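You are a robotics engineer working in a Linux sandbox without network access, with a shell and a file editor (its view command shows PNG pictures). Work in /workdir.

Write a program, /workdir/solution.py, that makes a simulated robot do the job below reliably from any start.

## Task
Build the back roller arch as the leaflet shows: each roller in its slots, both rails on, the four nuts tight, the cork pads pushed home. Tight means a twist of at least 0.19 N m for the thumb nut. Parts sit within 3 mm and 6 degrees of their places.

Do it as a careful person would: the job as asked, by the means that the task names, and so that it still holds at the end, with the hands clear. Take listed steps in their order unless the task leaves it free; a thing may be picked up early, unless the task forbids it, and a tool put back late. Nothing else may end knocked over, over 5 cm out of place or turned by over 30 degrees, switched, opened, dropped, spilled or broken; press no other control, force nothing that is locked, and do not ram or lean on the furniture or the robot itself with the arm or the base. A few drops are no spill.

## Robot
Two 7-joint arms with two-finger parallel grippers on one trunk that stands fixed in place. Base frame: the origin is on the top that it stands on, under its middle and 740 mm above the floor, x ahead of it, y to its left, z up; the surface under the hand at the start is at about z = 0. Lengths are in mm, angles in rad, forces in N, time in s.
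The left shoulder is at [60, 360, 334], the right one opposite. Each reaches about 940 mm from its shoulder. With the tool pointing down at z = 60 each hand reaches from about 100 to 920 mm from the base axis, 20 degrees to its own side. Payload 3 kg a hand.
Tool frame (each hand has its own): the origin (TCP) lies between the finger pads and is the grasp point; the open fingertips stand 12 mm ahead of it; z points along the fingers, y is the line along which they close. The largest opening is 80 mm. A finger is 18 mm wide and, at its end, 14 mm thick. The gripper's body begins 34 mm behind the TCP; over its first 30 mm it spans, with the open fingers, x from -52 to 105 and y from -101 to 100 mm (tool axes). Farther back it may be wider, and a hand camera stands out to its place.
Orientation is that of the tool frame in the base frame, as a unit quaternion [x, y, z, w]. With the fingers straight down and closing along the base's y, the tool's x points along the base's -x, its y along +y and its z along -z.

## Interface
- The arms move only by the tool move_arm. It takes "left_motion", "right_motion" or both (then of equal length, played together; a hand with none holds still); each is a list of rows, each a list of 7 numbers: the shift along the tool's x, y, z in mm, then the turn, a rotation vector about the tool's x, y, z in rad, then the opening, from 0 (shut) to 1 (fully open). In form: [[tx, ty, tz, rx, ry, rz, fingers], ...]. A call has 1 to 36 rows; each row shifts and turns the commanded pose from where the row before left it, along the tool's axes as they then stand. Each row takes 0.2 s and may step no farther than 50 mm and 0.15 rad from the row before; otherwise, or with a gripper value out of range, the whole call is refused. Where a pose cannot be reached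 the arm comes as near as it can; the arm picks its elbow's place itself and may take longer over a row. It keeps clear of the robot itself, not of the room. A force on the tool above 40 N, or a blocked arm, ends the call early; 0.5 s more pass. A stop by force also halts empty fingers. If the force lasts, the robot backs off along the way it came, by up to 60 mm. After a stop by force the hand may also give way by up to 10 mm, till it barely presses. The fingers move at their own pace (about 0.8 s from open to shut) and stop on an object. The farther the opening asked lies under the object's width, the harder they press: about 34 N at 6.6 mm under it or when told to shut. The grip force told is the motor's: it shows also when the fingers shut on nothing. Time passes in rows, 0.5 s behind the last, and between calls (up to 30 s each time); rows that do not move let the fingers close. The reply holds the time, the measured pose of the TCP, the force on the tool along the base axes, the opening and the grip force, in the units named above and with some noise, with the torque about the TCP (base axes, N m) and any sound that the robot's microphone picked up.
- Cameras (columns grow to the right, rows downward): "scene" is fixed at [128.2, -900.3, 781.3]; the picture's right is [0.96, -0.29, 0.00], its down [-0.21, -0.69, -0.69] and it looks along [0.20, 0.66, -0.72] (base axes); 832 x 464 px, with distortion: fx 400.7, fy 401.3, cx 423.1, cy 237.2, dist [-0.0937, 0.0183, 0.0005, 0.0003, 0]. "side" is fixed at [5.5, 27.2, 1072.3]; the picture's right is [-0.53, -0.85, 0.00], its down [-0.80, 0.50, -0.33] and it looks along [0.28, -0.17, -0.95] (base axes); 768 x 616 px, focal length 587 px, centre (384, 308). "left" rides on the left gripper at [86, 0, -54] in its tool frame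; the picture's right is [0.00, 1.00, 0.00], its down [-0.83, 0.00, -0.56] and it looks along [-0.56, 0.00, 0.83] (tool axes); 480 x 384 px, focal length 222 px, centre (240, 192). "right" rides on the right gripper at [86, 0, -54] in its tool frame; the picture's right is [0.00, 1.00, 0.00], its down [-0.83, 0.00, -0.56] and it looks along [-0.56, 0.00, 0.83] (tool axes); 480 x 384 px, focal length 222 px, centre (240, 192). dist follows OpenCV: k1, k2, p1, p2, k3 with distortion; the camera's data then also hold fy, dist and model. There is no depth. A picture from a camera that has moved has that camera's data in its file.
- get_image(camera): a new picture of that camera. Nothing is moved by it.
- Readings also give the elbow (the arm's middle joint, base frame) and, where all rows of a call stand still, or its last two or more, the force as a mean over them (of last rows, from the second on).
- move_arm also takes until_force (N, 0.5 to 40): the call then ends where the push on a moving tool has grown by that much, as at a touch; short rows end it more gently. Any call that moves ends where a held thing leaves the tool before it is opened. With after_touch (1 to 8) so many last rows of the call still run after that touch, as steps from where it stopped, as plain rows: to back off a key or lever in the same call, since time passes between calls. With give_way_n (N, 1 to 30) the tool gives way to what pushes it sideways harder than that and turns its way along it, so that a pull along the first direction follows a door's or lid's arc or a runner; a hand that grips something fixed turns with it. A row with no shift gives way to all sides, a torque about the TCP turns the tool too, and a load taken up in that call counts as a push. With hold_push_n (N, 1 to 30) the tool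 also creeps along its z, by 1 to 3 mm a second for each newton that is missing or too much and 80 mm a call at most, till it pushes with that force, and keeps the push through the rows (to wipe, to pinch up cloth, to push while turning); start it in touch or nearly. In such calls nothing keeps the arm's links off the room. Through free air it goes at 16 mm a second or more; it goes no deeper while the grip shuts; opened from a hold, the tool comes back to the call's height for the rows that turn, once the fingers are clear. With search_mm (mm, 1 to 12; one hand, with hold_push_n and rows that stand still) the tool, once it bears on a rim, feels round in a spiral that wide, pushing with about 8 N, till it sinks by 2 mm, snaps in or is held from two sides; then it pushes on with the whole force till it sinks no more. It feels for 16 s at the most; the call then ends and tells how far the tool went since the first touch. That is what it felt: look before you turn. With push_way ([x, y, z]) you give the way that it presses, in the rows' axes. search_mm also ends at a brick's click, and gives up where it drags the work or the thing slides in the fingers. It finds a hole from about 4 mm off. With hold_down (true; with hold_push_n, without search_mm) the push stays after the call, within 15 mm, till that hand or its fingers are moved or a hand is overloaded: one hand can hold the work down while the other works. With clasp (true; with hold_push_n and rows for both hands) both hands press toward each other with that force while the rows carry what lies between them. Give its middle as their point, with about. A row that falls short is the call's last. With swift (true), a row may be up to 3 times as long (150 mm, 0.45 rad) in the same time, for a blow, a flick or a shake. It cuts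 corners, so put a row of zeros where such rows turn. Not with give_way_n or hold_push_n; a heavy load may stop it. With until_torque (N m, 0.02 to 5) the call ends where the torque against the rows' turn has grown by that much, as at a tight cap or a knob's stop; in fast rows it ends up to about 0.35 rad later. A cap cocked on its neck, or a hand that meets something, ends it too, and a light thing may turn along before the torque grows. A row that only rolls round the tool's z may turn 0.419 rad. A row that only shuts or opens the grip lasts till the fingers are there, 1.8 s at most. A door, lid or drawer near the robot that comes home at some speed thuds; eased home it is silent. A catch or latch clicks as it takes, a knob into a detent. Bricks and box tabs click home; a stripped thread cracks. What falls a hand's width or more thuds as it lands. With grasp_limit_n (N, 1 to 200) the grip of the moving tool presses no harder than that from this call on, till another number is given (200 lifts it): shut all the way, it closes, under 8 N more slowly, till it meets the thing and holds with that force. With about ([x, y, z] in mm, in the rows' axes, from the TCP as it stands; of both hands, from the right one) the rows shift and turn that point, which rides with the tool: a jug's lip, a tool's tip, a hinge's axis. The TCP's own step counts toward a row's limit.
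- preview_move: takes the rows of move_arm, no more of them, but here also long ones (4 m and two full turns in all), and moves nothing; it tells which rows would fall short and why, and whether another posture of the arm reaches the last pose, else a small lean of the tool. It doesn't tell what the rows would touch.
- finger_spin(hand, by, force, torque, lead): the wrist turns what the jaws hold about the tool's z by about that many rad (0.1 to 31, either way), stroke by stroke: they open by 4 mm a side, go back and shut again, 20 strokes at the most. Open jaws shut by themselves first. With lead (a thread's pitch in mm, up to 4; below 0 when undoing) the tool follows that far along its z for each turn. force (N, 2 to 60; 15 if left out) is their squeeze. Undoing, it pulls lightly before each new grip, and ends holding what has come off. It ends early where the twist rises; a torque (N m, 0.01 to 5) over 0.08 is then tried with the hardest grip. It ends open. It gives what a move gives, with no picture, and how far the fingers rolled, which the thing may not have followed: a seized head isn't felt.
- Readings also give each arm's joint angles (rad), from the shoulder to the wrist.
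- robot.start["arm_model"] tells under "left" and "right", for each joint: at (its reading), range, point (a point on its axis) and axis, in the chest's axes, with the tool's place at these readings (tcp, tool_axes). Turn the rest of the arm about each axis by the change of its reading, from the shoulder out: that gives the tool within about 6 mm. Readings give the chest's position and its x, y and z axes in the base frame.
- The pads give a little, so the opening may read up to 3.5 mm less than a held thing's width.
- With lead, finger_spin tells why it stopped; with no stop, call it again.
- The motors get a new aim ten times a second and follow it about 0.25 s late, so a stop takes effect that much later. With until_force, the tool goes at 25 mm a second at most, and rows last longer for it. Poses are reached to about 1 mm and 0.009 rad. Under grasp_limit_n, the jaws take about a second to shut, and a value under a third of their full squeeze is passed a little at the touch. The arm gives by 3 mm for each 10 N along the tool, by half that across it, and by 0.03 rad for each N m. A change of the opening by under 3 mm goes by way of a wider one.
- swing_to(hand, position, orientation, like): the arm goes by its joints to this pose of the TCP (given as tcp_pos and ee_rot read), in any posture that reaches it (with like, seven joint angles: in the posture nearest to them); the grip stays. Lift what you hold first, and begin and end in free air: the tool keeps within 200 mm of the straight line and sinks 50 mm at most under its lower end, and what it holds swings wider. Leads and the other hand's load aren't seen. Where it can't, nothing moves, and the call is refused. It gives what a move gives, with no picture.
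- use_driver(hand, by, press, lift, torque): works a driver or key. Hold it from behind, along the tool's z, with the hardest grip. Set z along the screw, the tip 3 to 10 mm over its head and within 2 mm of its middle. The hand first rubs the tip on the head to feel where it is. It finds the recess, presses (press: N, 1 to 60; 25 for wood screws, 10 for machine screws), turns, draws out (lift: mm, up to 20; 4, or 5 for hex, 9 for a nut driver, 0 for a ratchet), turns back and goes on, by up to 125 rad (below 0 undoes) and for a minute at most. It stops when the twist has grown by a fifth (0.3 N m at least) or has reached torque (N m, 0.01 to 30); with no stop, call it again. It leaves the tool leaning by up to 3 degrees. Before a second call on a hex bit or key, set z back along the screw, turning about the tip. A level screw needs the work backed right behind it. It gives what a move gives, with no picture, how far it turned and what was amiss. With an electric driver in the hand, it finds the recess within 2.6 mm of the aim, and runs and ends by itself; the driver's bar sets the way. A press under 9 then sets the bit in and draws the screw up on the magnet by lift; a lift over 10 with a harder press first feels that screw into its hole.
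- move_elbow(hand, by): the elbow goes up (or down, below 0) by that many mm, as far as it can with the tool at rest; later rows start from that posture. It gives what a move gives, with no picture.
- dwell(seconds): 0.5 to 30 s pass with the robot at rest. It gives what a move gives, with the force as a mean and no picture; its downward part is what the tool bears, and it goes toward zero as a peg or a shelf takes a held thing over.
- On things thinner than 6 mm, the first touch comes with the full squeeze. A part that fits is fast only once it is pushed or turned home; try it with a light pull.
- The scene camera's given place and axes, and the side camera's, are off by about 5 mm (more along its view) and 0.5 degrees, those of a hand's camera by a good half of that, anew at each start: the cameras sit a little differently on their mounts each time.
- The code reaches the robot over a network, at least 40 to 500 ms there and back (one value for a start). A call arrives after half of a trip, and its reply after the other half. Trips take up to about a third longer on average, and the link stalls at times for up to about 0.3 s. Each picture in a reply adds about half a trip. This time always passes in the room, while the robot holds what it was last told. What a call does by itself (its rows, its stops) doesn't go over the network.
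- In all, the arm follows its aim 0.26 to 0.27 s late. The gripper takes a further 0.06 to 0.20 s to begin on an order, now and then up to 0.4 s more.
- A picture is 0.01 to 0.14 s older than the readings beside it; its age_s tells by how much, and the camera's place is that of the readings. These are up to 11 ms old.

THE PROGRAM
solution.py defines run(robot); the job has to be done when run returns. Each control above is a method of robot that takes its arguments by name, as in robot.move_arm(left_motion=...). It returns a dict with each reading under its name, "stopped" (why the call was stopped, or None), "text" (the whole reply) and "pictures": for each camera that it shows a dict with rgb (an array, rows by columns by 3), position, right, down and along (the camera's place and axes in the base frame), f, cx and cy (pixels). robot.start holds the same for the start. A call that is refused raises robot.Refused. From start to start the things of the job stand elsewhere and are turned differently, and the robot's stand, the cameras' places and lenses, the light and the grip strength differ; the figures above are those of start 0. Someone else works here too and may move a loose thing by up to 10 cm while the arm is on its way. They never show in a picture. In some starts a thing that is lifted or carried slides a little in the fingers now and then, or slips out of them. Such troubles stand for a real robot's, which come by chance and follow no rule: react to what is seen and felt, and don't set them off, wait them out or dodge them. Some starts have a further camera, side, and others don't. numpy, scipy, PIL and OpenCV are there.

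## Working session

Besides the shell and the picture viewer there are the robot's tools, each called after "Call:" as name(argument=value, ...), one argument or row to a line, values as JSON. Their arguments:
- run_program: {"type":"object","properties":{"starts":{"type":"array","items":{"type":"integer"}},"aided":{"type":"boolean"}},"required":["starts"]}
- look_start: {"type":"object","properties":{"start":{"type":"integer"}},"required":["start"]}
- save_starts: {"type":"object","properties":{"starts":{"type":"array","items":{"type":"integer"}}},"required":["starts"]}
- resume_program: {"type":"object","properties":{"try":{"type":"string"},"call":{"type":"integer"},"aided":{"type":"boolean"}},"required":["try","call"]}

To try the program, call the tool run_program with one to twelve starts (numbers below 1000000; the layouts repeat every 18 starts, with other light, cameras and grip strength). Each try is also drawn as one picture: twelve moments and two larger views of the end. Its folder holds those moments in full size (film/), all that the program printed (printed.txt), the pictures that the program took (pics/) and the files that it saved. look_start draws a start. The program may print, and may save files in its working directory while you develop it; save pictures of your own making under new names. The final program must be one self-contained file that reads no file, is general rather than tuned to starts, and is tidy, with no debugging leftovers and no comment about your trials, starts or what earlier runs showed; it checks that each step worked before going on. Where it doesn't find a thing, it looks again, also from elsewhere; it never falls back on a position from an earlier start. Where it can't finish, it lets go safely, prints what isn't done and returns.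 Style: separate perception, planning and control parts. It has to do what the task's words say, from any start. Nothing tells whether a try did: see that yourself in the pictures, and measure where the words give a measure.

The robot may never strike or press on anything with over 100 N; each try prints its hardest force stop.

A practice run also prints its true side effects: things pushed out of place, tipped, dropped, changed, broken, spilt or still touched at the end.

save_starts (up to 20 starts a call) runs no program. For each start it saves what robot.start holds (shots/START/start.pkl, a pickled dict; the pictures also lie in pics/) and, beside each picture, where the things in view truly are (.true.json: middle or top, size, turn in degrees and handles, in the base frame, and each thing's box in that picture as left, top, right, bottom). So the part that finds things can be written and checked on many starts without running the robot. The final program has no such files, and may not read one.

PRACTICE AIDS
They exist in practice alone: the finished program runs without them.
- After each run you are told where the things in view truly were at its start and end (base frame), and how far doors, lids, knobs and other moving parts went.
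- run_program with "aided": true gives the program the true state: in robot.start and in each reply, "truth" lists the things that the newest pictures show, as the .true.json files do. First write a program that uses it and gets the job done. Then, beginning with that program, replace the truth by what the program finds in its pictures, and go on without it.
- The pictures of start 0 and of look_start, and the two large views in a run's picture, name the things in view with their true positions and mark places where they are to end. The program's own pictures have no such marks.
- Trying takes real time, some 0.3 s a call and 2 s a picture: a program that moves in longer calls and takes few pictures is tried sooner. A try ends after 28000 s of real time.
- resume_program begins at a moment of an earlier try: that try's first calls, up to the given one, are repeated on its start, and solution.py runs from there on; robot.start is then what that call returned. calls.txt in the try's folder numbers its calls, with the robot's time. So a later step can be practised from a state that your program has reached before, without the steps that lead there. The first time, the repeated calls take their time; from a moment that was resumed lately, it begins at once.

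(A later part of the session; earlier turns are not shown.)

```bash
cd /workdir && cat src/30_robot.py src/60_control.py
```

```text
# ======================================================================================
# Models: the robot
# ======================================================================================

SIDES = ('left', 'right')
OTHER = {'left': 'right', 'right': 'left'}
FINGERTIP, WIDEST, BASE_RADIUS = 12.3, 80.0, 97.0
CAMERA_MOUNT = pose((86, 0, -53.7), [[0, -0.8274, -0.5616], [1, 0, 0], [0, -0.5616, 0.8274]])
POLE = np.array([(0, 0, 15, 52), (0, 0, 60, 45), (35, 0, 90, 32), (65, 0, 90, 28), (-50, 0, 90, 35)]
                + [(22 - 0.18 * z, 0, z, 24) for z in range(125, 1000, 35)], float)


@lru_cache(maxsize=None)
def hand_shape(opening, with_camera=True):
    """The gripper in the tool frame: two fingers, palm, camera bracket, camera and wrist."""
    inner = opening / 2
    finger = np.vstack([box((-9, 9), (inner, inner + 14), (FINGERTIP,)),
                        box((-10.5, 10.5), (inner, inner + 28), (-24, -34))])
    palm = np.vstack([box((-18, 18), (-98, 98), (-34,)), box((-23, 23), (-101, 101), (-40,)),
                      box((-32, 32), (-40, 40), (-90, -120)), box((-22, 22), (-103, 103), (-120,))])
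    camera = [box((-52, 0), (-18, 18), (-43, -85)), box((0, 105), (-22, 22), (-36, -95))]
    return Shape(mirrored([finger], 1) + [palm] + (camera if with_camera else []))


class Arm:
    """Kinematics and bulk of one arm, in the joint angles that the robot reads."""
    UPPER, OFFSET, FORE, WRIST, HAND = 316.0, 82.5, 384.0, 88.0, 207.0
    ZERO = np.array([0, 0, 0, 0, 0, np.pi, np.pi])
    LINKS = [(0, 0, 0), (0, 0, -90), (0, UPPER, 90), (OFFSET, 0, 90), (-OFFSET, FORE, -90), (0, 0, 90),
             (WRIST, HAND, 90)]
    # Balls (x, y, z, radius) that fill the base, from the shoulder, and each link, in its own frame.
    BASE = [(0, 0, -320, 76), (-40, 35, -320, 58), (-40, -35, -320, 58), (-85, 45, -320, 58), (-85, -45, -320, 58), (0, 0, -270, 70), (0, 0, -215, 62),
            (0, 0, -170, 60)]
    BALLS = [[(0, -75, 0, 58), (0, -30, 0, 60), (0, -25, -70, 55), (0, 0, -120, 60)],
             [(0, 0, 30, 58), (0, 0, 75, 58), (0, -70, 25, 55), (0, -120, 0, 58), (0, -170, 0, 58)],
             [(0, 0, -100, 58), (20, 10, -55, 55), (80, 60, 0, 54), (80, 20, 0, 54)],
             [(0, 0, 20, 54), (0, 0, 60, 54), (-65, 55, 10, 55), (-82, 100, 0, 56)],
             [(0, 0, -240, 55), (0, 15, -200, 50), (0, 55, -160, 38), (0, 78, -115, 32), (0, 85, -70, 34),
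              (0, 80, 0, 50), (0, 35, 0, 50)],
             [(0, 0, 5, 50), (45, 10, 0, 46), (88, 35, 0, 48), (88, -10, 0, 48)],
             [(0, 0, -175, 46), (0, 0, -135, 46), (0, -60, -125, 30)]]
    HAND_BALLS = [(0, y, z, 32) for y in (-75, -25, 25, 75) for z in (-55, -95)] + [
        (45, 0, -70, 25), (86, 0, -60, 28), (0, 25, -10, 25), (0, -25, -10, 25)]

    def __init__(self, model, chest):
        self.shoulder = np.round(chest) + model['point'][0]
        self.low, self.high = np.array(model['range'], float).T
        mirror = np.sign(model['axis'][0][2])
        self.sign = np.array([mirror, 1, mirror, -1, mirror, -1, mirror])
        self.base = np.array(self.BASE, float) + (*self.shoulder, 0)
        balls = self.BALLS + [self.HAND_BALLS]
        self.part_of_ball = np.repeat(np.arange(8), [len(some) for some in balls])
        self.local_balls = np.vstack(balls).astype(float)
        for link in range(7):
            self.local_balls[self.part_of_ball == link, 1 + link % 2] *= mirror

    def frames(self, joints):
        """Poses of the seven links, (..., 7, 4, 4); the last one is the tool's."""
        angles = np.asarray(joints, float) * self.sign + self.ZERO
        out = np.empty(angles.shape + (4, 4))
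        frame = pose(self.shoulder)
        for i, (a, d, twist) in enumerate(self.LINKS):
            c, s = np.cos(angles[..., i]), np.sin(angles[..., i])
            ct, st = np.cos(np.radians(twist)), np.sin(np.radians(twist))
            step = np.zeros(c.shape + (4, 4))
            step[..., 0, 0], step[..., 0, 1] = c, -s
            step[..., 1, 0], step[..., 1, 1] = s * ct, c * ct
            step[..., 2, 0], step[..., 2, 1] = s * st, c * st
            step[..., :, 2], step[..., :, 3] = (0, -st, ct, 0), (a, -st * d, ct * d, 1)
            frame = frame @ step
            out[..., i, :, :] = frame
        return out

    def tool(self, joints):
        return self.frames(joints)[..., 6, :, :]

    def balls(self, joints):
        """The balls of the moving links and of the hand in the base frame, (..., count, 4)."""
        frames = self.frames(joints)[..., np.minimum(self.part_of_ball, 6), :, :]
        out = np.einsum('...nij,nj->...ni', frames[..., :3], self.local_balls[:, :3]) + frames[..., 3]
        out[..., 3] = self.local_balls[:, 3]
        return out

    def postures(self, tool, step=0.03):
        """All postures that put the tool at this pose, sampled along the last joint."""
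        last = np.tile(np.arange(self.low[6], self.high[6], step) * self.sign[6] + self.ZERO[6], 2)
        branch = np.repeat([1, -1], len(last) // 2)
        x7, y7, z7 = tool[:3, :3].T
        x6, y6 = np.cos(last)[:, None] * x7 - np.sin(last)[:, None] * y7, -z7
        wrist = tool[:3, 3] - self.HAND * z7 - self.WRIST * x6 - self.shoulder
        span, out = length(wrist), unit(wrist)
        upper, fore = np.hypot(self.UPPER, self.OFFSET), np.hypot(self.FORE, self.OFFSET)
        upper_skew, fore_skew = np.arctan2(self.OFFSET, self.UPPER), np.arctan2(self.OFFSET, self.FORE)
        with np.errstate(invalid='ignore'):
            at_elbow = np.arccos((upper ** 2 + fore ** 2 - span ** 2) / (2 * upper * fore))
            at_wrist = np.arccos((fore ** 2 + span ** 2 - upper ** 2) / (2 * fore * span)) + fore_skew
            a, b = dot(out, x6), dot(out, y6)
            q6 = np.arctan2(a, b) + branch * np.arccos(np.cos(at_wrist) / np.hypot(a, b))
        q4 = at_elbow - np.pi - upper_skew - fore_skew
        z5 = np.sin(q6)[:, None] * x6 + np.cos(q6)[:, None] * y6
        x5 = np.cos(q6)[:, None] * x6 - np.sin(q6)[:, None] * y6
        x4 = -unit(out - dot(out, z5)[:, None] * z5)
        q5 = np.arctan2(-dot(x5, np.cross(x4, z5)), dot(x5, x4))
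        z3 = np.sin(q4)[:, None] * x4 + np.cos(q4)[:, None] * z5
        x3 = np.cos(q4)[:, None] * x4 - np.sin(q4)[:, None] * z5
        found = []
        for lean in (1, -1):
            q1 = np.arctan2(lean * z3[:, 1], lean * z3[:, 0])
            q2 = lean * np.arccos(np.clip(z3[:, 2], -1, 1))
            z2 = np.stack([-np.sin(q1), np.cos(q1), 0 * q1], axis=1)
            q3 = np.arctan2(dot(x3, z2), dot(x3, np.cross(z2, z3)))
            found.append(np.stack([q1, q2, q3, q4, q5, q6 % (2 * np.pi), last], axis=1))
        joints = (np.vstack(found) - self.ZERO) * self.sign
        return joints[np.all((joints >= self.low) & (joints <= self.high), axis=1)]


# ======================================================================================
# Control
# ======================================================================================

class Link:
    """The calls to the robot, and its newest readings."""

    def __init__(self, robot):
        self.robot, self.readings = robot, robot.start

    def call(self, name, **arguments):
        """Runs one control; False if it was refused."""
        try:
            self.readings = getattr(self.robot, name)(**arguments)
        except self.robot.Refused as refusal:
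            note('REFUSED', name, refusal)  # dev
            return False
        return True


class Hand:
    """Drives one arm and its gripper. It keeps track of the commanded pose, from which rows are counted."""

    def __init__(self, link, side):
        self.link, self.side = link, side
        self.aim, self.opening = self.tool, min(self.gap, WIDEST)

    def read(self, name):
        return np.array(self.link.readings[f'{self.side}_{name}'], float)

    @property
    def tool(self):
        return pose(self.read('tcp_pos'), Rotation.from_quat(self.read('ee_rot')).as_matrix())

    @property
    def joints(self):
        return self.read('joint angles')

    @property
    def gap(self):
        return float(self.read('finger_gap'))

    @property
    def stopped(self):
        return bool(self.link.readings['stopped'])

    def row(self, step=(0, 0, 0), rotation=(0, 0, 0)):
        return [*map(float, step), *map(float, rotation), self.opening / WIDEST]

    def rows_to(self, target, step=40.0, turn_step=0.14):
        """The rows of a straight move; the aim goes on to the target."""
        way, rotation = target[:3, 3] - self.aim[:3, 3], rotation_between(self.aim, target)
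        count = int(max(length(way) / step, length(rotation) / turn_step)) + 1
        rows = [self.row(way @ between(self.aim, target, i / count)[:3, :3] / count, rotation / count)
                for i in range(count)]
        self.aim = target
        return rows

    def play(self, rows, **options):
        """Runs rows; True if they ran to their end."""
        for first in range(0, len(rows), 36):
            done = self.link.call('move_arm', **{f'{self.side}_motion': rows[first:first + 36]}, **options)
            if not done or self.stopped or 'reach' in self.link.readings['text']:
                self.aim = self.tool
                return False
        return True

    def move(self, target, step=40.0, **options):
        """Goes straight to a pose; True if it got there."""
        return self.play(self.rows_to(target, step), **options)

    def creep(self, target, force=5.0, speed=25.0):
        """Goes slowly straight to a pose; False if the tool met something on the way."""
        start, way = self.aim, target[:3, 3] - self.aim[:3, 3]
        if self.move(target, step=speed / 5, until_force=force):
            return True
        self.aim = between(start, target, dot(self.tool[:3, 3] - start[:3, 3], unit(way)) / max(length(way), 1))
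        return False

    def follow(self, tools):
        """Goes through a series of poses; True if it got to the last."""
        return self.play([row for tool in tools for row in self.rows_to(tool)])

    def roll_rows(self, roll, pitch=0.0, step=0.401):
        """The rows that roll the tool by so many rad about its z, following a thread; the aim goes along."""
        count, sink = int(abs(roll) / step) + 1, pitch * roll / (2 * np.pi)
        self.aim = self.aim @ shift(z=sink) @ turn(z=np.degrees(roll))
        return [self.row((0, 0, sink / count), (0, 0, roll / count))] * count

    def roll_until(self, roll, torque, pitch=0.0, step=0.401):
        """Rolls the tool about its z; True if it was stopped because the twist grew by so many N m."""
        return (not self.play(self.roll_rows(roll, pitch, step), until_torque=torque)
                and 'torque' in str(self.link.readings['stopped']))

    def rest(self, rows=1):
        self.play([self.row()] * rows)

    def open_to(self, opening):
        if opening != self.opening:
            self.opening = opening
            self.rest()

    def swing(self, target, joints):
        """Goes by the joints to a pose, in the given posture; False if the robot declines."""
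        done = self.link.call('swing_to', hand=self.side, position=target[:3, 3].tolist(), like=joints.tolist(),
                              orientation=Rotation.from_matrix(target[:3, :3]).as_quat().tolist())
        if done:
            self.aim = self.tool if self.stopped else target
        return done

    def picture(self):
        """A picture from this hand's camera, once the arm has settled."""
        self.rest()
        return self.link.robot.get_image(camera=self.side)['pictures'][self.side]


class Setback(Exception):
    """A move didn't work out as planned."""


class Bump(Setback):
    """An arm has met something where nothing was known to be."""


Load = namedtuple('Load', 'side body in_hand')


class Rig:
    """Both arms at work in the scene: they travel round the things and each other, carry a part and take views."""

    def __init__(self, robot, scene):
        self.link, self.scene, self.load = Link(robot), scene, None
        self.hands = {side: Hand(self.link, side) for side in SIDES}
        self.arms = {side: Arm(robot.start['arm_model'][side], robot.start['chest position']) for side in SIDES}
        self.random = np.random.default_rng(0)

    def take(self, side, body, tool):
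        """Notes that a hand, at this pose, holds a body as that lies now."""
        self.load = Load(side, body, inverse(tool) @ body.pose)

    def check_load(self):
        """Keeps the carried part's pose up to date, and notices when it has left the fingers."""
        if self.load:
            side, body, in_hand = self.load
            body.pose = self.hands[side].tool @ in_hand
            if self.hands[side].gap < HANDLING[body.kind].width - 3:
                self.hands[side].rest(3)
            if self.hands[side].gap < 3:
                self.load = None
                self.scene.lose(body)
                raise Setback(f'a {body.kind.name} slipped out of the fingers')

    def planner(self, side):
        carried = [self.load.body] if self.load and self.load.side == side else []
        return ArmPlanner(self.arms[side], self.hands[side].joints, Obstacles(self.scene.clouds(*carried)),
                          self.arms[OTHER[side]], self.hands[OTHER[side]].joints)

    def bulk(self, side):
        """Points in a tool's frame that its load may take up; a rail can tip between the fingers."""
        if not self.load or self.load.side != side:
            return np.zeros((0, 3))
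        kind = self.load.body.kind
        points = np.vstack([apply(turn(y=pitch) @ self.load.in_hand, kind.sparse)
                            for pitch in ((0, -6, 6) if kind is RAIL else (0,))])
        return points[thinned(points, 8)]

    def travel(self, side, tool, joints):
        """Brings a hand to a pose in a given posture; False if no way was found."""
        hand, arm = self.hands[side], self.arms[side]
        for _ in range(3):
            path = route(self.planner(side), joints, hand.gap, self.bulk(side), self.random)
            if path is None:
                note('no route', side, tool)  # dev
                return False
            for posture in path:
                target = tool if posture is joints else arm.tool(posture)
                if not hand.swing(target, posture):
                    leg = np.linspace(hand.joints, posture, 2 + int(np.abs(posture - hand.joints).max() / 0.1))
                    hand.follow([*arm.tool(leg[1:-1]), target])
                if hand.stopped:
                    self.check_load()
                    raise Bump('an arm was stopped on its way')
                self.check_load()
                if difference(hand.tool, target)[0] > 5 or np.abs(hand.joints - posture).max() > 0.8:
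                    break
            else:
                return True
        return False

    def park(self, side, posture=PARKS[0]):
        return (np.abs(posture - self.hands[side].joints).max() < 0.25
                or self.travel(side, self.arms[side].tool(posture), posture))

    def make_room(self, side, point):
        """Takes the other arm out of the way of this one's work at a point."""
        posture = park_posture(self.arms[OTHER[side]], point, self.hands[OTHER[side]].joints)
        if not self.park(OTHER[side], posture):
            self.park(side)
            self.park(OTHER[side], posture)

    def view(self, side):
        hand, arm, other = self.hands[side], self.arms[side], self.arms[OTHER[side]]
        picture = hand.picture()
        balls = np.vstack([POLE, arm.base, arm.balls(hand.joints)[arm.part_of_ball < 5],
                           other.base, other.balls(self.hands[OTHER[side]].joints)])
        view = View(self.scene.cameras[side], picture, hand.read('tcp_pos'), hand.gap, balls)
        view.truth = picture.get('truth')  # dev
        self.check_load()
        self.scene.notice_gaps(view, self.load and self.load.body)
        return view

    def look(self, side, target, distance, unlike=(), slants=(0, 22, 40)):
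        """A list with a view of the target that differs from those given; empty if the hand can't get one."""
        viewpoints = self.planner(side).viewpoints(np.asarray(target, float), distance, self.hands[side].gap,
                                                   [view.tool for view in unlike], slants)
        return next(([self.view(side)] for tool, joints in viewpoints[:3] if self.travel(side, tool, joints)), [])

    def glance(self, target):
        """Views from those hands that are near a target already."""
        return [self.view(side) for side in SIDES if length(self.hands[side].tool[:3, 3] - target) < 400]

    def look_around(self, target, distances, views=(), slants=(0, 22, 40)):
        """Adds views of a target from several sides, by the empty hand or else by the one that is placed better."""
        views, fresh, loaded = list(views), [], self.load and self.load.side
        awkward = {side: abs(length(target[:2] - self.arms[side].shoulder[:2]) - 420) for side in SIDES}
        for side in sorted(SIDES, key=lambda side: (side == loaded, awkward[side])):
            if not fresh:
                if OTHER[side] != loaded:
                    self.make_room(side, target)
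                for distance in distances:
                    fresh += self.look(side, target, distance, views + fresh, slants)
        return views + fresh
```

```bash
cd /workdir && cat src/70_skills.py src/80_job.py
```

```text
# ======================================================================================
# The job: single moves with a part
# ======================================================================================

SLIDES = [np.array((x, 0, z, 0, 0, 0)) for x in both_ways(5, 11) for z in (0, 6)]
SAGS = [np.array((0, 0, z, 0, pitch, 0)) for z in (0, 6) for pitch in both_ways(0, 6, 13, 22)]
PROBES = [(0, 0), (0, 0), (1.2, 0), (-1.2, 0), (0, 1.2), (0, -1.2), (2.2, 0), (-2.2, 0), (0, 2.2), (0, -2.2)]
SNUG, TIGHT, THREAD_PITCH, MOST_TURNING = 0.15, 0.2, 1.0, 70.0


class Fitter:
    """Carries out planned moves and checks each. One that fails raises a Setback, with the hand in free air."""

    def __init__(self, rig):
        self.rig, self.scene, self.failures = rig, rig.scene, {side: [] for side in SIDES}

    def planner(self, body, seats=()):
        return PartPlanner(self.scene, self.rig.arms, self.failures, body, seats)

    def fail(self, reach, reason):
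        self.failures[reach.side].append(reach.tool)
        raise Setback(reason)

    def go(self, reach, tool, joints):
        """Makes room for a reach and travels to one of its ends."""
        self.rig.make_room(reach.side, reach.tool[:3, 3])
        if not self.rig.travel(reach.side, tool, joints):
            self.fail(reach, 'an arm found no way')

    def sight(self, side, body):
        """Measures a lying part from close by. Gives the correction of its pose."""
        before, view = body.pose, self.rig.view(side)
        if body in self.scene.bodies and not self.scene.remeasure(body, [view]):
            self.scene.lose(body)
        if self.scene.lost or difference(before, body.pose)[0] > 5:
            raise Setback('something has been moved')
        if body.kind is NUT:
            body.pose = pose(body.pose[:3, 3], before[:3, :3])
        return body.pose @ inverse(before)

    def shove(self, plan):
        """Pushes a part along the table with the shut fingertips."""
        hand, body = self.rig.hands[plan.start.side], plan.body
        hand.open_to(0)
        self.go(plan.start, raised(plan.start.tool), plan.start.raised)
        correction = self.sight(hand.side, body)
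        start = correction @ plan.start.tool
        way = correction[:3, :3] @ (plan.way + RUN_UP * unit(plan.way))
        done = hand.move(raised(start)) and hand.creep(start) and hand.creep(shift(*way) @ start, force=12)
        gone = max(0, dot(hand.tool[:3, 3] - start[:3, 3], unit(way)) - RUN_UP)
        body.pose = shift(*gone * unit(way)) @ body.pose
        hand.move(shift(*-min(gone, 3) * unit(way)) @ hand.aim)
        hand.move(raised(hand.aim), step=15)
        self.scene.lose(body)
        if not done:
            self.fail(plan.start, f'a {body.kind.name} could not be pushed')

    def pick(self, body, reach):
        """Grips a lying part and lifts it."""
        hand, handling = self.rig.hands[reach.side], HANDLING[body.kind]
        hand.open_to(handling.opening)
        self.go(reach, backed(reach.tool), reach.backed)
        tool = self.sight(hand.side, body) @ reach.tool
        there = hand.move(tool @ shift(z=-45), step=10) and hand.creep(tool, force=4, speed=20)
        if there:
            hand.open_to(0)
        if not there or abs(hand.gap - handling.width) > 3:
            hand.open_to(handling.opening)
            hand.move(backed(tool), step=15)
            self.scene.lose(body)
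            self.fail(reach, f'a {body.kind.name} could not be gripped')
        self.rig.take(hand.side, body, hand.tool)
        lifted = hand.creep(raised(tool), force=5 if body.kind is NUT else 12)
        hand.rest(1 if lifted else 4)
        self.rig.check_load()
        if not lifted:
            hand.creep(tool)
            self.let_go(handling.opening)
            self.scene.lose(body)
            self.fail(reach, f'a {body.kind.name} could not be lifted')

    def let_go(self, opening):
        hand, self.rig.load = self.rig.hands[self.rig.load.side], None
        hand.open_to(opening)
        hand.move(hand.aim @ shift(z=-20), step=6)
        hand.move(hand.aim @ shift(z=20 - BACK_OFF), step=20)

    def measure_load(self, views):
        """Measures how the part lies in the fingers, since it may have slid."""
        side, body, _ = self.rig.load
        tool = next(view.tool for view in views if view.camera is self.scene.cameras[side])
        if body.kind is not RAIL:
            leeway, nudges = IN_HAND, SAGS + SLIDES
        else:
            leeway, nudges = (RAIL_IN_HAND, SAGS + SLIDES) if len(views) > 1 else ((0.4, *RAIL_IN_HAND[1:]), SAGS)
        if self.scene.remeasure(body, views, leeway, tool, nudges):
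            self.rig.take(side, body, tool)

    def tool_for(self, place, like):
        """The tool pose that brings the carried part to a place, as much like a given one as the part allows."""
        _, body, in_hand = self.rig.load
        turns = [flip.pose for flip in FLIPS]
        if body.kind.spin_axis is not None:
            turns = [flip @ turn(*spin * np.eye(3)[body.kind.spin_axis]) for flip in turns for spin in range(360)]
        return max((place @ twist @ inverse(in_hand) for twist in turns),
                   key=lambda tool: np.trace(tool[:3, :3].T @ like[:3, :3]))

    def lay_down(self, reach, place):
        """Sets the carried part down on the table."""
        hand, body = self.rig.hands[reach.side], self.rig.load.body
        self.go(reach, raised(reach.tool), reach.raised)
        self.measure_load([self.rig.view(hand.side)])
        tool = self.tool_for(place, reach.tool)
        if hand.move(shift(z=40) @ tool, step=20) and hand.creep(shift(z=6) @ tool, force=4):
            hand.creep(shift(z=-2) @ tool, force=3, speed=8)
        self.rig.check_load()
        if body.pose[2, 3] > place[2, 3] + 4:
            hand.move(raised(tool), step=15)
            self.fail(reach, f'a {body.kind.name} could not be set down')
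        self.let_go(HANDLING[body.kind].opening)
        body.pose = place

    def watch_rail(self, side):
        """Views of the carried rail's nearer end by the other hand, since the fingers hide it from their own."""
        rail, watcher, views = self.rig.load.body, OTHER[side], []
        ends = apply(rail.pose, [(x, 0, 0) for x in both_ways(STUD_X - 10)])
        end = min(ends, key=lambda point: length(point - self.rig.arms[watcher].shoulder))
        for distance in (170, 190, 260, 330):
            if len(views) < 2:
                views += self.rig.look(watcher, end, distance, views, slants=(30, 45, 60))
        return views

    def aim_at_seat(self, reach, seat):
        """Measures the frame and the part over it. Gives the tool pose that has the part on its seat."""
        views = self.watch_rail(reach.side) if self.rig.load.body.kind is RAIL else []
        views.append(self.rig.view(reach.side))
        self.measure_load(views)
        self.scene.remeasure(self.scene.frame, views)
        return self.tool_for(self.scene.frame.pose @ seat, reach.tool)

    def come_to_seat(self, reach, grip, seat):
        """Brings the carried part over its seat, wherever the frame stands by now. Gives the reach for that."""
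        hand, frame = self.rig.hands[reach.side], self.scene.frame
        for _ in range(3):
            high = raised(raised(reach.tool))
            posture = self.rig.planner(hand.side).posture(high, reach.raised, within=0.7, pull=3)
            self.go(reach, *((high, posture[0]) if posture and posture[1] < 5 else (raised(reach.tool), reach.raised)))
            before, view = frame.pose, self.rig.view(hand.side)
            self.measure_load([view])
            if not self.scene.remeasure(frame, [view]):
                self.scene.find_frame_again(self.rig.look_around(frame.middle, (330, 330)))
            elif np.all(np.less(difference(before, frame.pose), (6, 2))):
                return reach
            reach = self.planner(self.rig.load.body).put(hand.side, grip, seat)
            if not reach:
                break
        raise Setback('the frame is not where it was')

    def is_caught(self, seat):
        """Whether the lowered part has gone far enough in; a rail, which can tip, has to be looked at for that."""
        body, place = self.rig.load.body, self.scene.frame.pose @ seat
        if body.kind is RAIL and body.pose[2, 3] - place[2, 3] < HANDLING[RAIL].caught:
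            self.measure_load(self.rig.glance(body.middle))
        ends = [(x, 0, 0) for x in both_ways(STUD_X if body.kind is RAIL else 0)]
        heights = (apply(body.pose, ends) - apply(place, ends))[:, 2]
        note('  lowered', heights, self.rig.hands[self.rig.load.side].stopped)  # dev
        return heights.mean() < HANDLING[body.kind].caught and heights.max() < HANDLING[body.kind].caught + 1.5

    def lower_onto_seat(self, reach, seat):
        """Lowers the carried part into its slots or onto its studs or pegs, feeling for them if need be."""
        hand, body = self.rig.hands[reach.side], self.rig.load.body
        handling, home = HANDLING[body.kind], self.tool_for(self.scene.frame.pose @ seat, reach.tool)
        hand.move(shift(z=handling.clear + 10) @ home, step=20)
        for count, probe in enumerate(PROBES):
            if count in (0, 1, 6) or body.kind is RAIL:
                home = self.aim_at_seat(reach, seat)
            goal = shift(*(self.scene.frame.pose @ seat)[:3, :2] @ probe) @ home
            if hand.move(shift(z=handling.clear) @ goal, step=10):
                hand.creep(shift(z=handling.drop - 0.5) @ goal, force=8, speed=10)
                self.rig.check_load()
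                if self.is_caught(seat):
                    return
            hand.creep(shift(z=handling.clear + 6) @ goal, force=12)
        hand.move(raised(hand.aim), step=15)
        self.fail(reach, f'a {body.kind.name} would not go onto its seat')

    def regrip_nut(self, hand, first):
        """Opens the fingers, rolls back to the pose at which a stroke begins and shuts them; True if on the nut."""
        rolled = (heading(inverse(first) @ hand.aim) + 60) % 360 - 60
        hand.open_to(HANDLING[NUT].release)
        hand.play(hand.rows_to(first @ turn(z=rolled)) + hand.roll_rows(-np.radians(rolled)))
        hand.open_to(0)
        return abs(hand.gap - HANDLING[NUT].width) < 3

    def screw(self, stud):
        """Runs the held nut down its stud, stroke by stroke, and tightens it; True if the twist showed it tight."""
        hand = self.rig.hands[self.rig.load.side]
        back, on = self.rig.planner(hand.side).free_roll(hand.joints, 0)
        back, self.rig.load = max(back, min(on, 2) - 4), None
        stroke = np.clip(on - back, 0.4, 4)
        first = shift(*stud[:2, 3], SCREWING_HEIGHT) @ turn(z=heading(hand.aim @ DOWN) - np.degrees(back)) @ DOWN
        snug, turned = False, 0.0
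        while not snug and turned < MOST_TURNING and self.regrip_nut(hand, first):
            snug, turned = hand.roll_until(stroke, SNUG, THREAD_PITCH), turned + stroke
        tight = snug and any(self.regrip_nut(hand, first) and hand.roll_until(min(stroke, 1.4), TIGHT, step=step)
                             for step in (0.04, 0.08, 0.2, 0.401))
        # A stop lets the hand spring back a little, so the last stroke runs on until the fingers slip.
        if snug and self.regrip_nut(hand, first):
            hand.play(hand.roll_rows(min(stroke, 1.2)))
        note('  screwed', turned, (back, on), snug, tight, hand.read('gripper_force'))  # dev
        hand.open_to(HANDLING[NUT].release)
        hand.move(backed(hand.aim), step=15)
        return tight

    def press_home(self, body, seat):
        """Presses a part down with the shut fingertips. Gives how high it then stands over its seat."""
        place = self.scene.frame.pose @ seat
        outwards = 4 * np.sign(seat[1, 3]) if body.kind is RAIL else 0
        reach = self.planner(body).press(place @ shift(0, outwards, body.kind.corners[:, 2].max()))
        if not reach:
            return np.inf
        hand = self.rig.hands[reach.side]
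        hand.open_to(0)
        self.go(reach, raised(reach.tool), reach.raised)
        if hand.move(shift(z=25) @ reach.tool, step=15) and hand.creep(shift(z=9) @ reach.tool):
            hand.creep(shift(z=-12) @ reach.tool, force=26 if body.kind is PAD else 10, speed=8)
        height = hand.tool[2, 3] - reach.tool[2, 3]
        note('  pressed', height, hand.read('force'))  # dev
        hand.move(raised(reach.tool), step=15)
        return height

    def seat_error(self, body, seat, views):
        """How far in mm and degrees the views show a part to be off a seat."""
        place = self.scene.frame.pose @ seat
        body.pose, body.seat = place, None
        if not self.scene.remeasure(body, views, ON_SEAT, place, [np.eye(6)[2] * z for z in (5, 10, 17)]):
            return np.inf, np.inf
        axis = body.kind.spin_axis
        if axis is not None:
            return difference(place, body.pose)[0], angle(place[:3, axis], body.pose[:3, axis])
        ends = [(x, 0, 0) for x in both_ways(0.8 * body.kind.radius)]
        return length(apply(body.pose, ends) - apply(place, ends)).max(), difference(place, body.pose)[1]

    def confirm(self, body, seat):
        """Whether a part is seen on its seat. It is lost if it isn't seen near there at all."""
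        for again in (False, True):
            middle = apply(self.scene.frame.pose @ seat, body.kind.middle)
            views = self.rig.look_around(middle, (200, 200, 240), slants=(30, 45)) if again else self.rig.glance(middle)
            self.scene.remeasure(self.scene.frame, views)
            error = self.seat_error(body, seat, views)
            note('  seat error', error)  # dev
            if np.all(np.less(error, (2.5, 4) if again else (1.8, 3))):
                return True
        if np.isinf(error[0]):
            self.scene.lose(body)
        return False

    def build_in(self, reach, grip, seat):
        """Fits the carried part to its seat."""
        body, fast = self.rig.load.body, True
        reach = self.come_to_seat(reach, grip, seat)
        self.lower_onto_seat(reach, seat)
        if body.kind is NUT:
            fast = self.screw(self.scene.frame.pose @ seat)
        else:
            self.let_go(HANDLING[body.kind].release)
        body.pose = self.scene.frame.pose @ seat
        for attempt in range(3 if body.kind in (RAIL, PAD) else 1):
            if body.kind is PAD or attempt:
                self.press_home(body, seat)
            if self.confirm(body, seat):
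                body.pose, body.seat = self.scene.frame.pose @ seat, seat
                if not fast:
                    print('A thumb nut is down, but its twist could not be shown to be enough.')
                return
            if body not in self.scene.bodies or difference(body.pose, self.scene.frame.pose @ seat)[1] > 2.5:
                break
        self.fail(reach, f'a {body.kind.name} does not sit right')

    def carry_out(self, plan):
        if isinstance(plan, Shove):
            self.shove(plan)
            return
        if plan.pick:
            self.pick(plan.body, plan.pick)
        if plan.seat is None:
            self.lay_down(plan.put, plan.place)
        else:
            self.build_in(plan.put, plan.grip, plan.seat)

    def give_up_load(self):
        """Lowers a part that is still in hand until something bears it, and lets it go."""
        side, body, _ = self.rig.load
        hand = self.rig.hands[side]
        hand.creep(shift(z=-body.cloud[:, 2].min() - 2) @ hand.aim, force=3, speed=20)
        self.let_go(HANDLING[body.kind].opening)


# ======================================================================================
# The job: the steps in their order
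# ======================================================================================

STATIONS = {'left': [(340, 480), (380, 240), (380, 0), (150, 0)],
            'right': [(150, -680), (380, -740), (380, -490), (380, -240)]}
MOST_SETBACKS, MOST_MOVES = 10, 16


class Job:
    """Surveys the table, then fills seat after seat in the leaflet's order, planning anew after each move."""

    def __init__(self, robot):
        self.scene = Scene()
        self.rig = Rig(robot, self.scene)
        self.fitter = Fitter(self.rig)
        self.in_doubt = False

    def draw_back(self):
        """Takes both hands up and away from whatever may stand at the back of the table."""
        for hand in self.rig.hands.values():
            x, y, z = hand.tool[:3, 3]
            hand.move(pose((min(x, 400), y, max(z, 350)), hand.tool[:3, :3]))

    def sweep_table(self, offset=(0, 0), distance=400):
        views = []
        for side, spots in STATIONS.items():
            for spot in np.add(spots, offset):
                self.rig.make_room(side, spot)
                views += self.rig.look(side, (*spot, 0), distance, slants=(0, 10))
        return views

    def survey(self):
        """Finds the frame, calibrates the cameras on it, and then maps all else."""
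        scene, views = self.scene, self.sweep_table()
        if not scene.spot_frame(views):
            views += self.sweep_table((-50, 90), 340)
            if not scene.spot_frame(views):
                raise Setback('the frame was not found')
        for side in SIDES[::-1]:
            self.rig.make_room(side, scene.frame.middle)
            own = []
            for distance in (300, 230, 230):
                own += self.rig.look(side, scene.frame.middle, distance, own, slants=(15, 30))
            views += own
        calibrate(scene.frame, views, [])
        scene.add_missing(views)
        scene.room = Room(views, scene.bodies)

    def search_lost(self):
        """Looks for each lost thing around its last place."""
        while self.scene.lost:
            body, views = self.scene.lost.pop(), []
            spot, missing = body.middle * (1, 1, 0), self.scene.missing(body.kind)
            for distances in ((260, 260), (340, 340)):
                if missing and self.scene.missing(body.kind) >= missing:
                    views = self.rig.look_around(spot, distances, views)
                    self.scene.add_missing(views, area_around(spot, 200 + body.kind.radius), any_way_up=True)

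    def look_again(self):
        """Goes over the whole table once more, from other viewpoints, for all that may have moved."""
        scene = self.scene
        views = self.sweep_table(self.rig.random.uniform(-90, 90, 2), 340)
        if not scene.remeasure(scene.frame, views):
            scene.find_frame_again(views)
        for body in scene.others(scene.frame):
            near = nearest_views(views, body.middle)
            if body.seat is None and near and not scene.remeasure(body, near):
                scene.lose(body)
        scene.add_missing(views, any_way_up=True)
        self.in_doubt = False

    def next_move(self):
        """Brings the scene up to date and plans one move towards the next part's seat."""
        scene, arms, failures = self.scene, self.rig.arms, self.fitter.failures
        if self.rig.load:
            return plan_onward(scene, arms, failures, self.rig.load)
        self.search_lost()
        kind = scene.next_kind()
        if self.in_doubt or not scene.loose(kind):
            self.look_again()
            self.search_lost()
        if not scene.loose(kind):
            raise Setback(f'a {kind.name} was not found')
        return plan_move(scene, arms, failures, kind)

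    def advance(self):
        """Makes one move."""
        if not self.scene.room:
            self.draw_back()
            self.survey()
        plan = self.next_move()
        note_plan(self, plan)  # dev
        if plan:
            self.fitter.carry_out(plan)
        elif self.rig.load:
            self.scene.lose(self.rig.load.body)
            self.fitter.give_up_load()
        else:
            self.in_doubt = True
            raise Setback(f'no way was found to fetch a {self.scene.next_kind().name}')

    def open_seats(self):
        return {kind: len(seats) for kind in STEPS if (seats := self.scene.free_seats(kind))}

    def fill_seat(self):
        """Makes moves until one more part is built in; False if that seems hopeless."""
        before, setbacks = self.open_seats(), 0
        for _ in range(MOST_MOVES):
            try:
                self.advance()
            except Setback as setback:
                note('SETBACK', setback)  # dev
                print(f'Setback: {setback}.')
                setbacks += 1
                self.in_doubt |= isinstance(setback, Bump) or setbacks % 4 == 0
            if self.open_seats() != before or setbacks == MOST_SETBACKS:
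                break
        return self.open_seats() != before

    def finish(self):
        """Empties the hands and takes them clear."""
        if self.rig.load:
            self.fitter.give_up_load()
        for side in 2 * SIDES:
            with suppress(Setback):
                self.rig.park(side)


def run(robot):
    job = Job(robot)
    while job.open_seats() and job.fill_seat():
        pass
    job.finish()
    left = [f'{count} x {kind.name}' for kind, count in job.open_seats().items()]
    print('Not done: ' + ', '.join(left) + '.' if left else 'The arch is built.')
```

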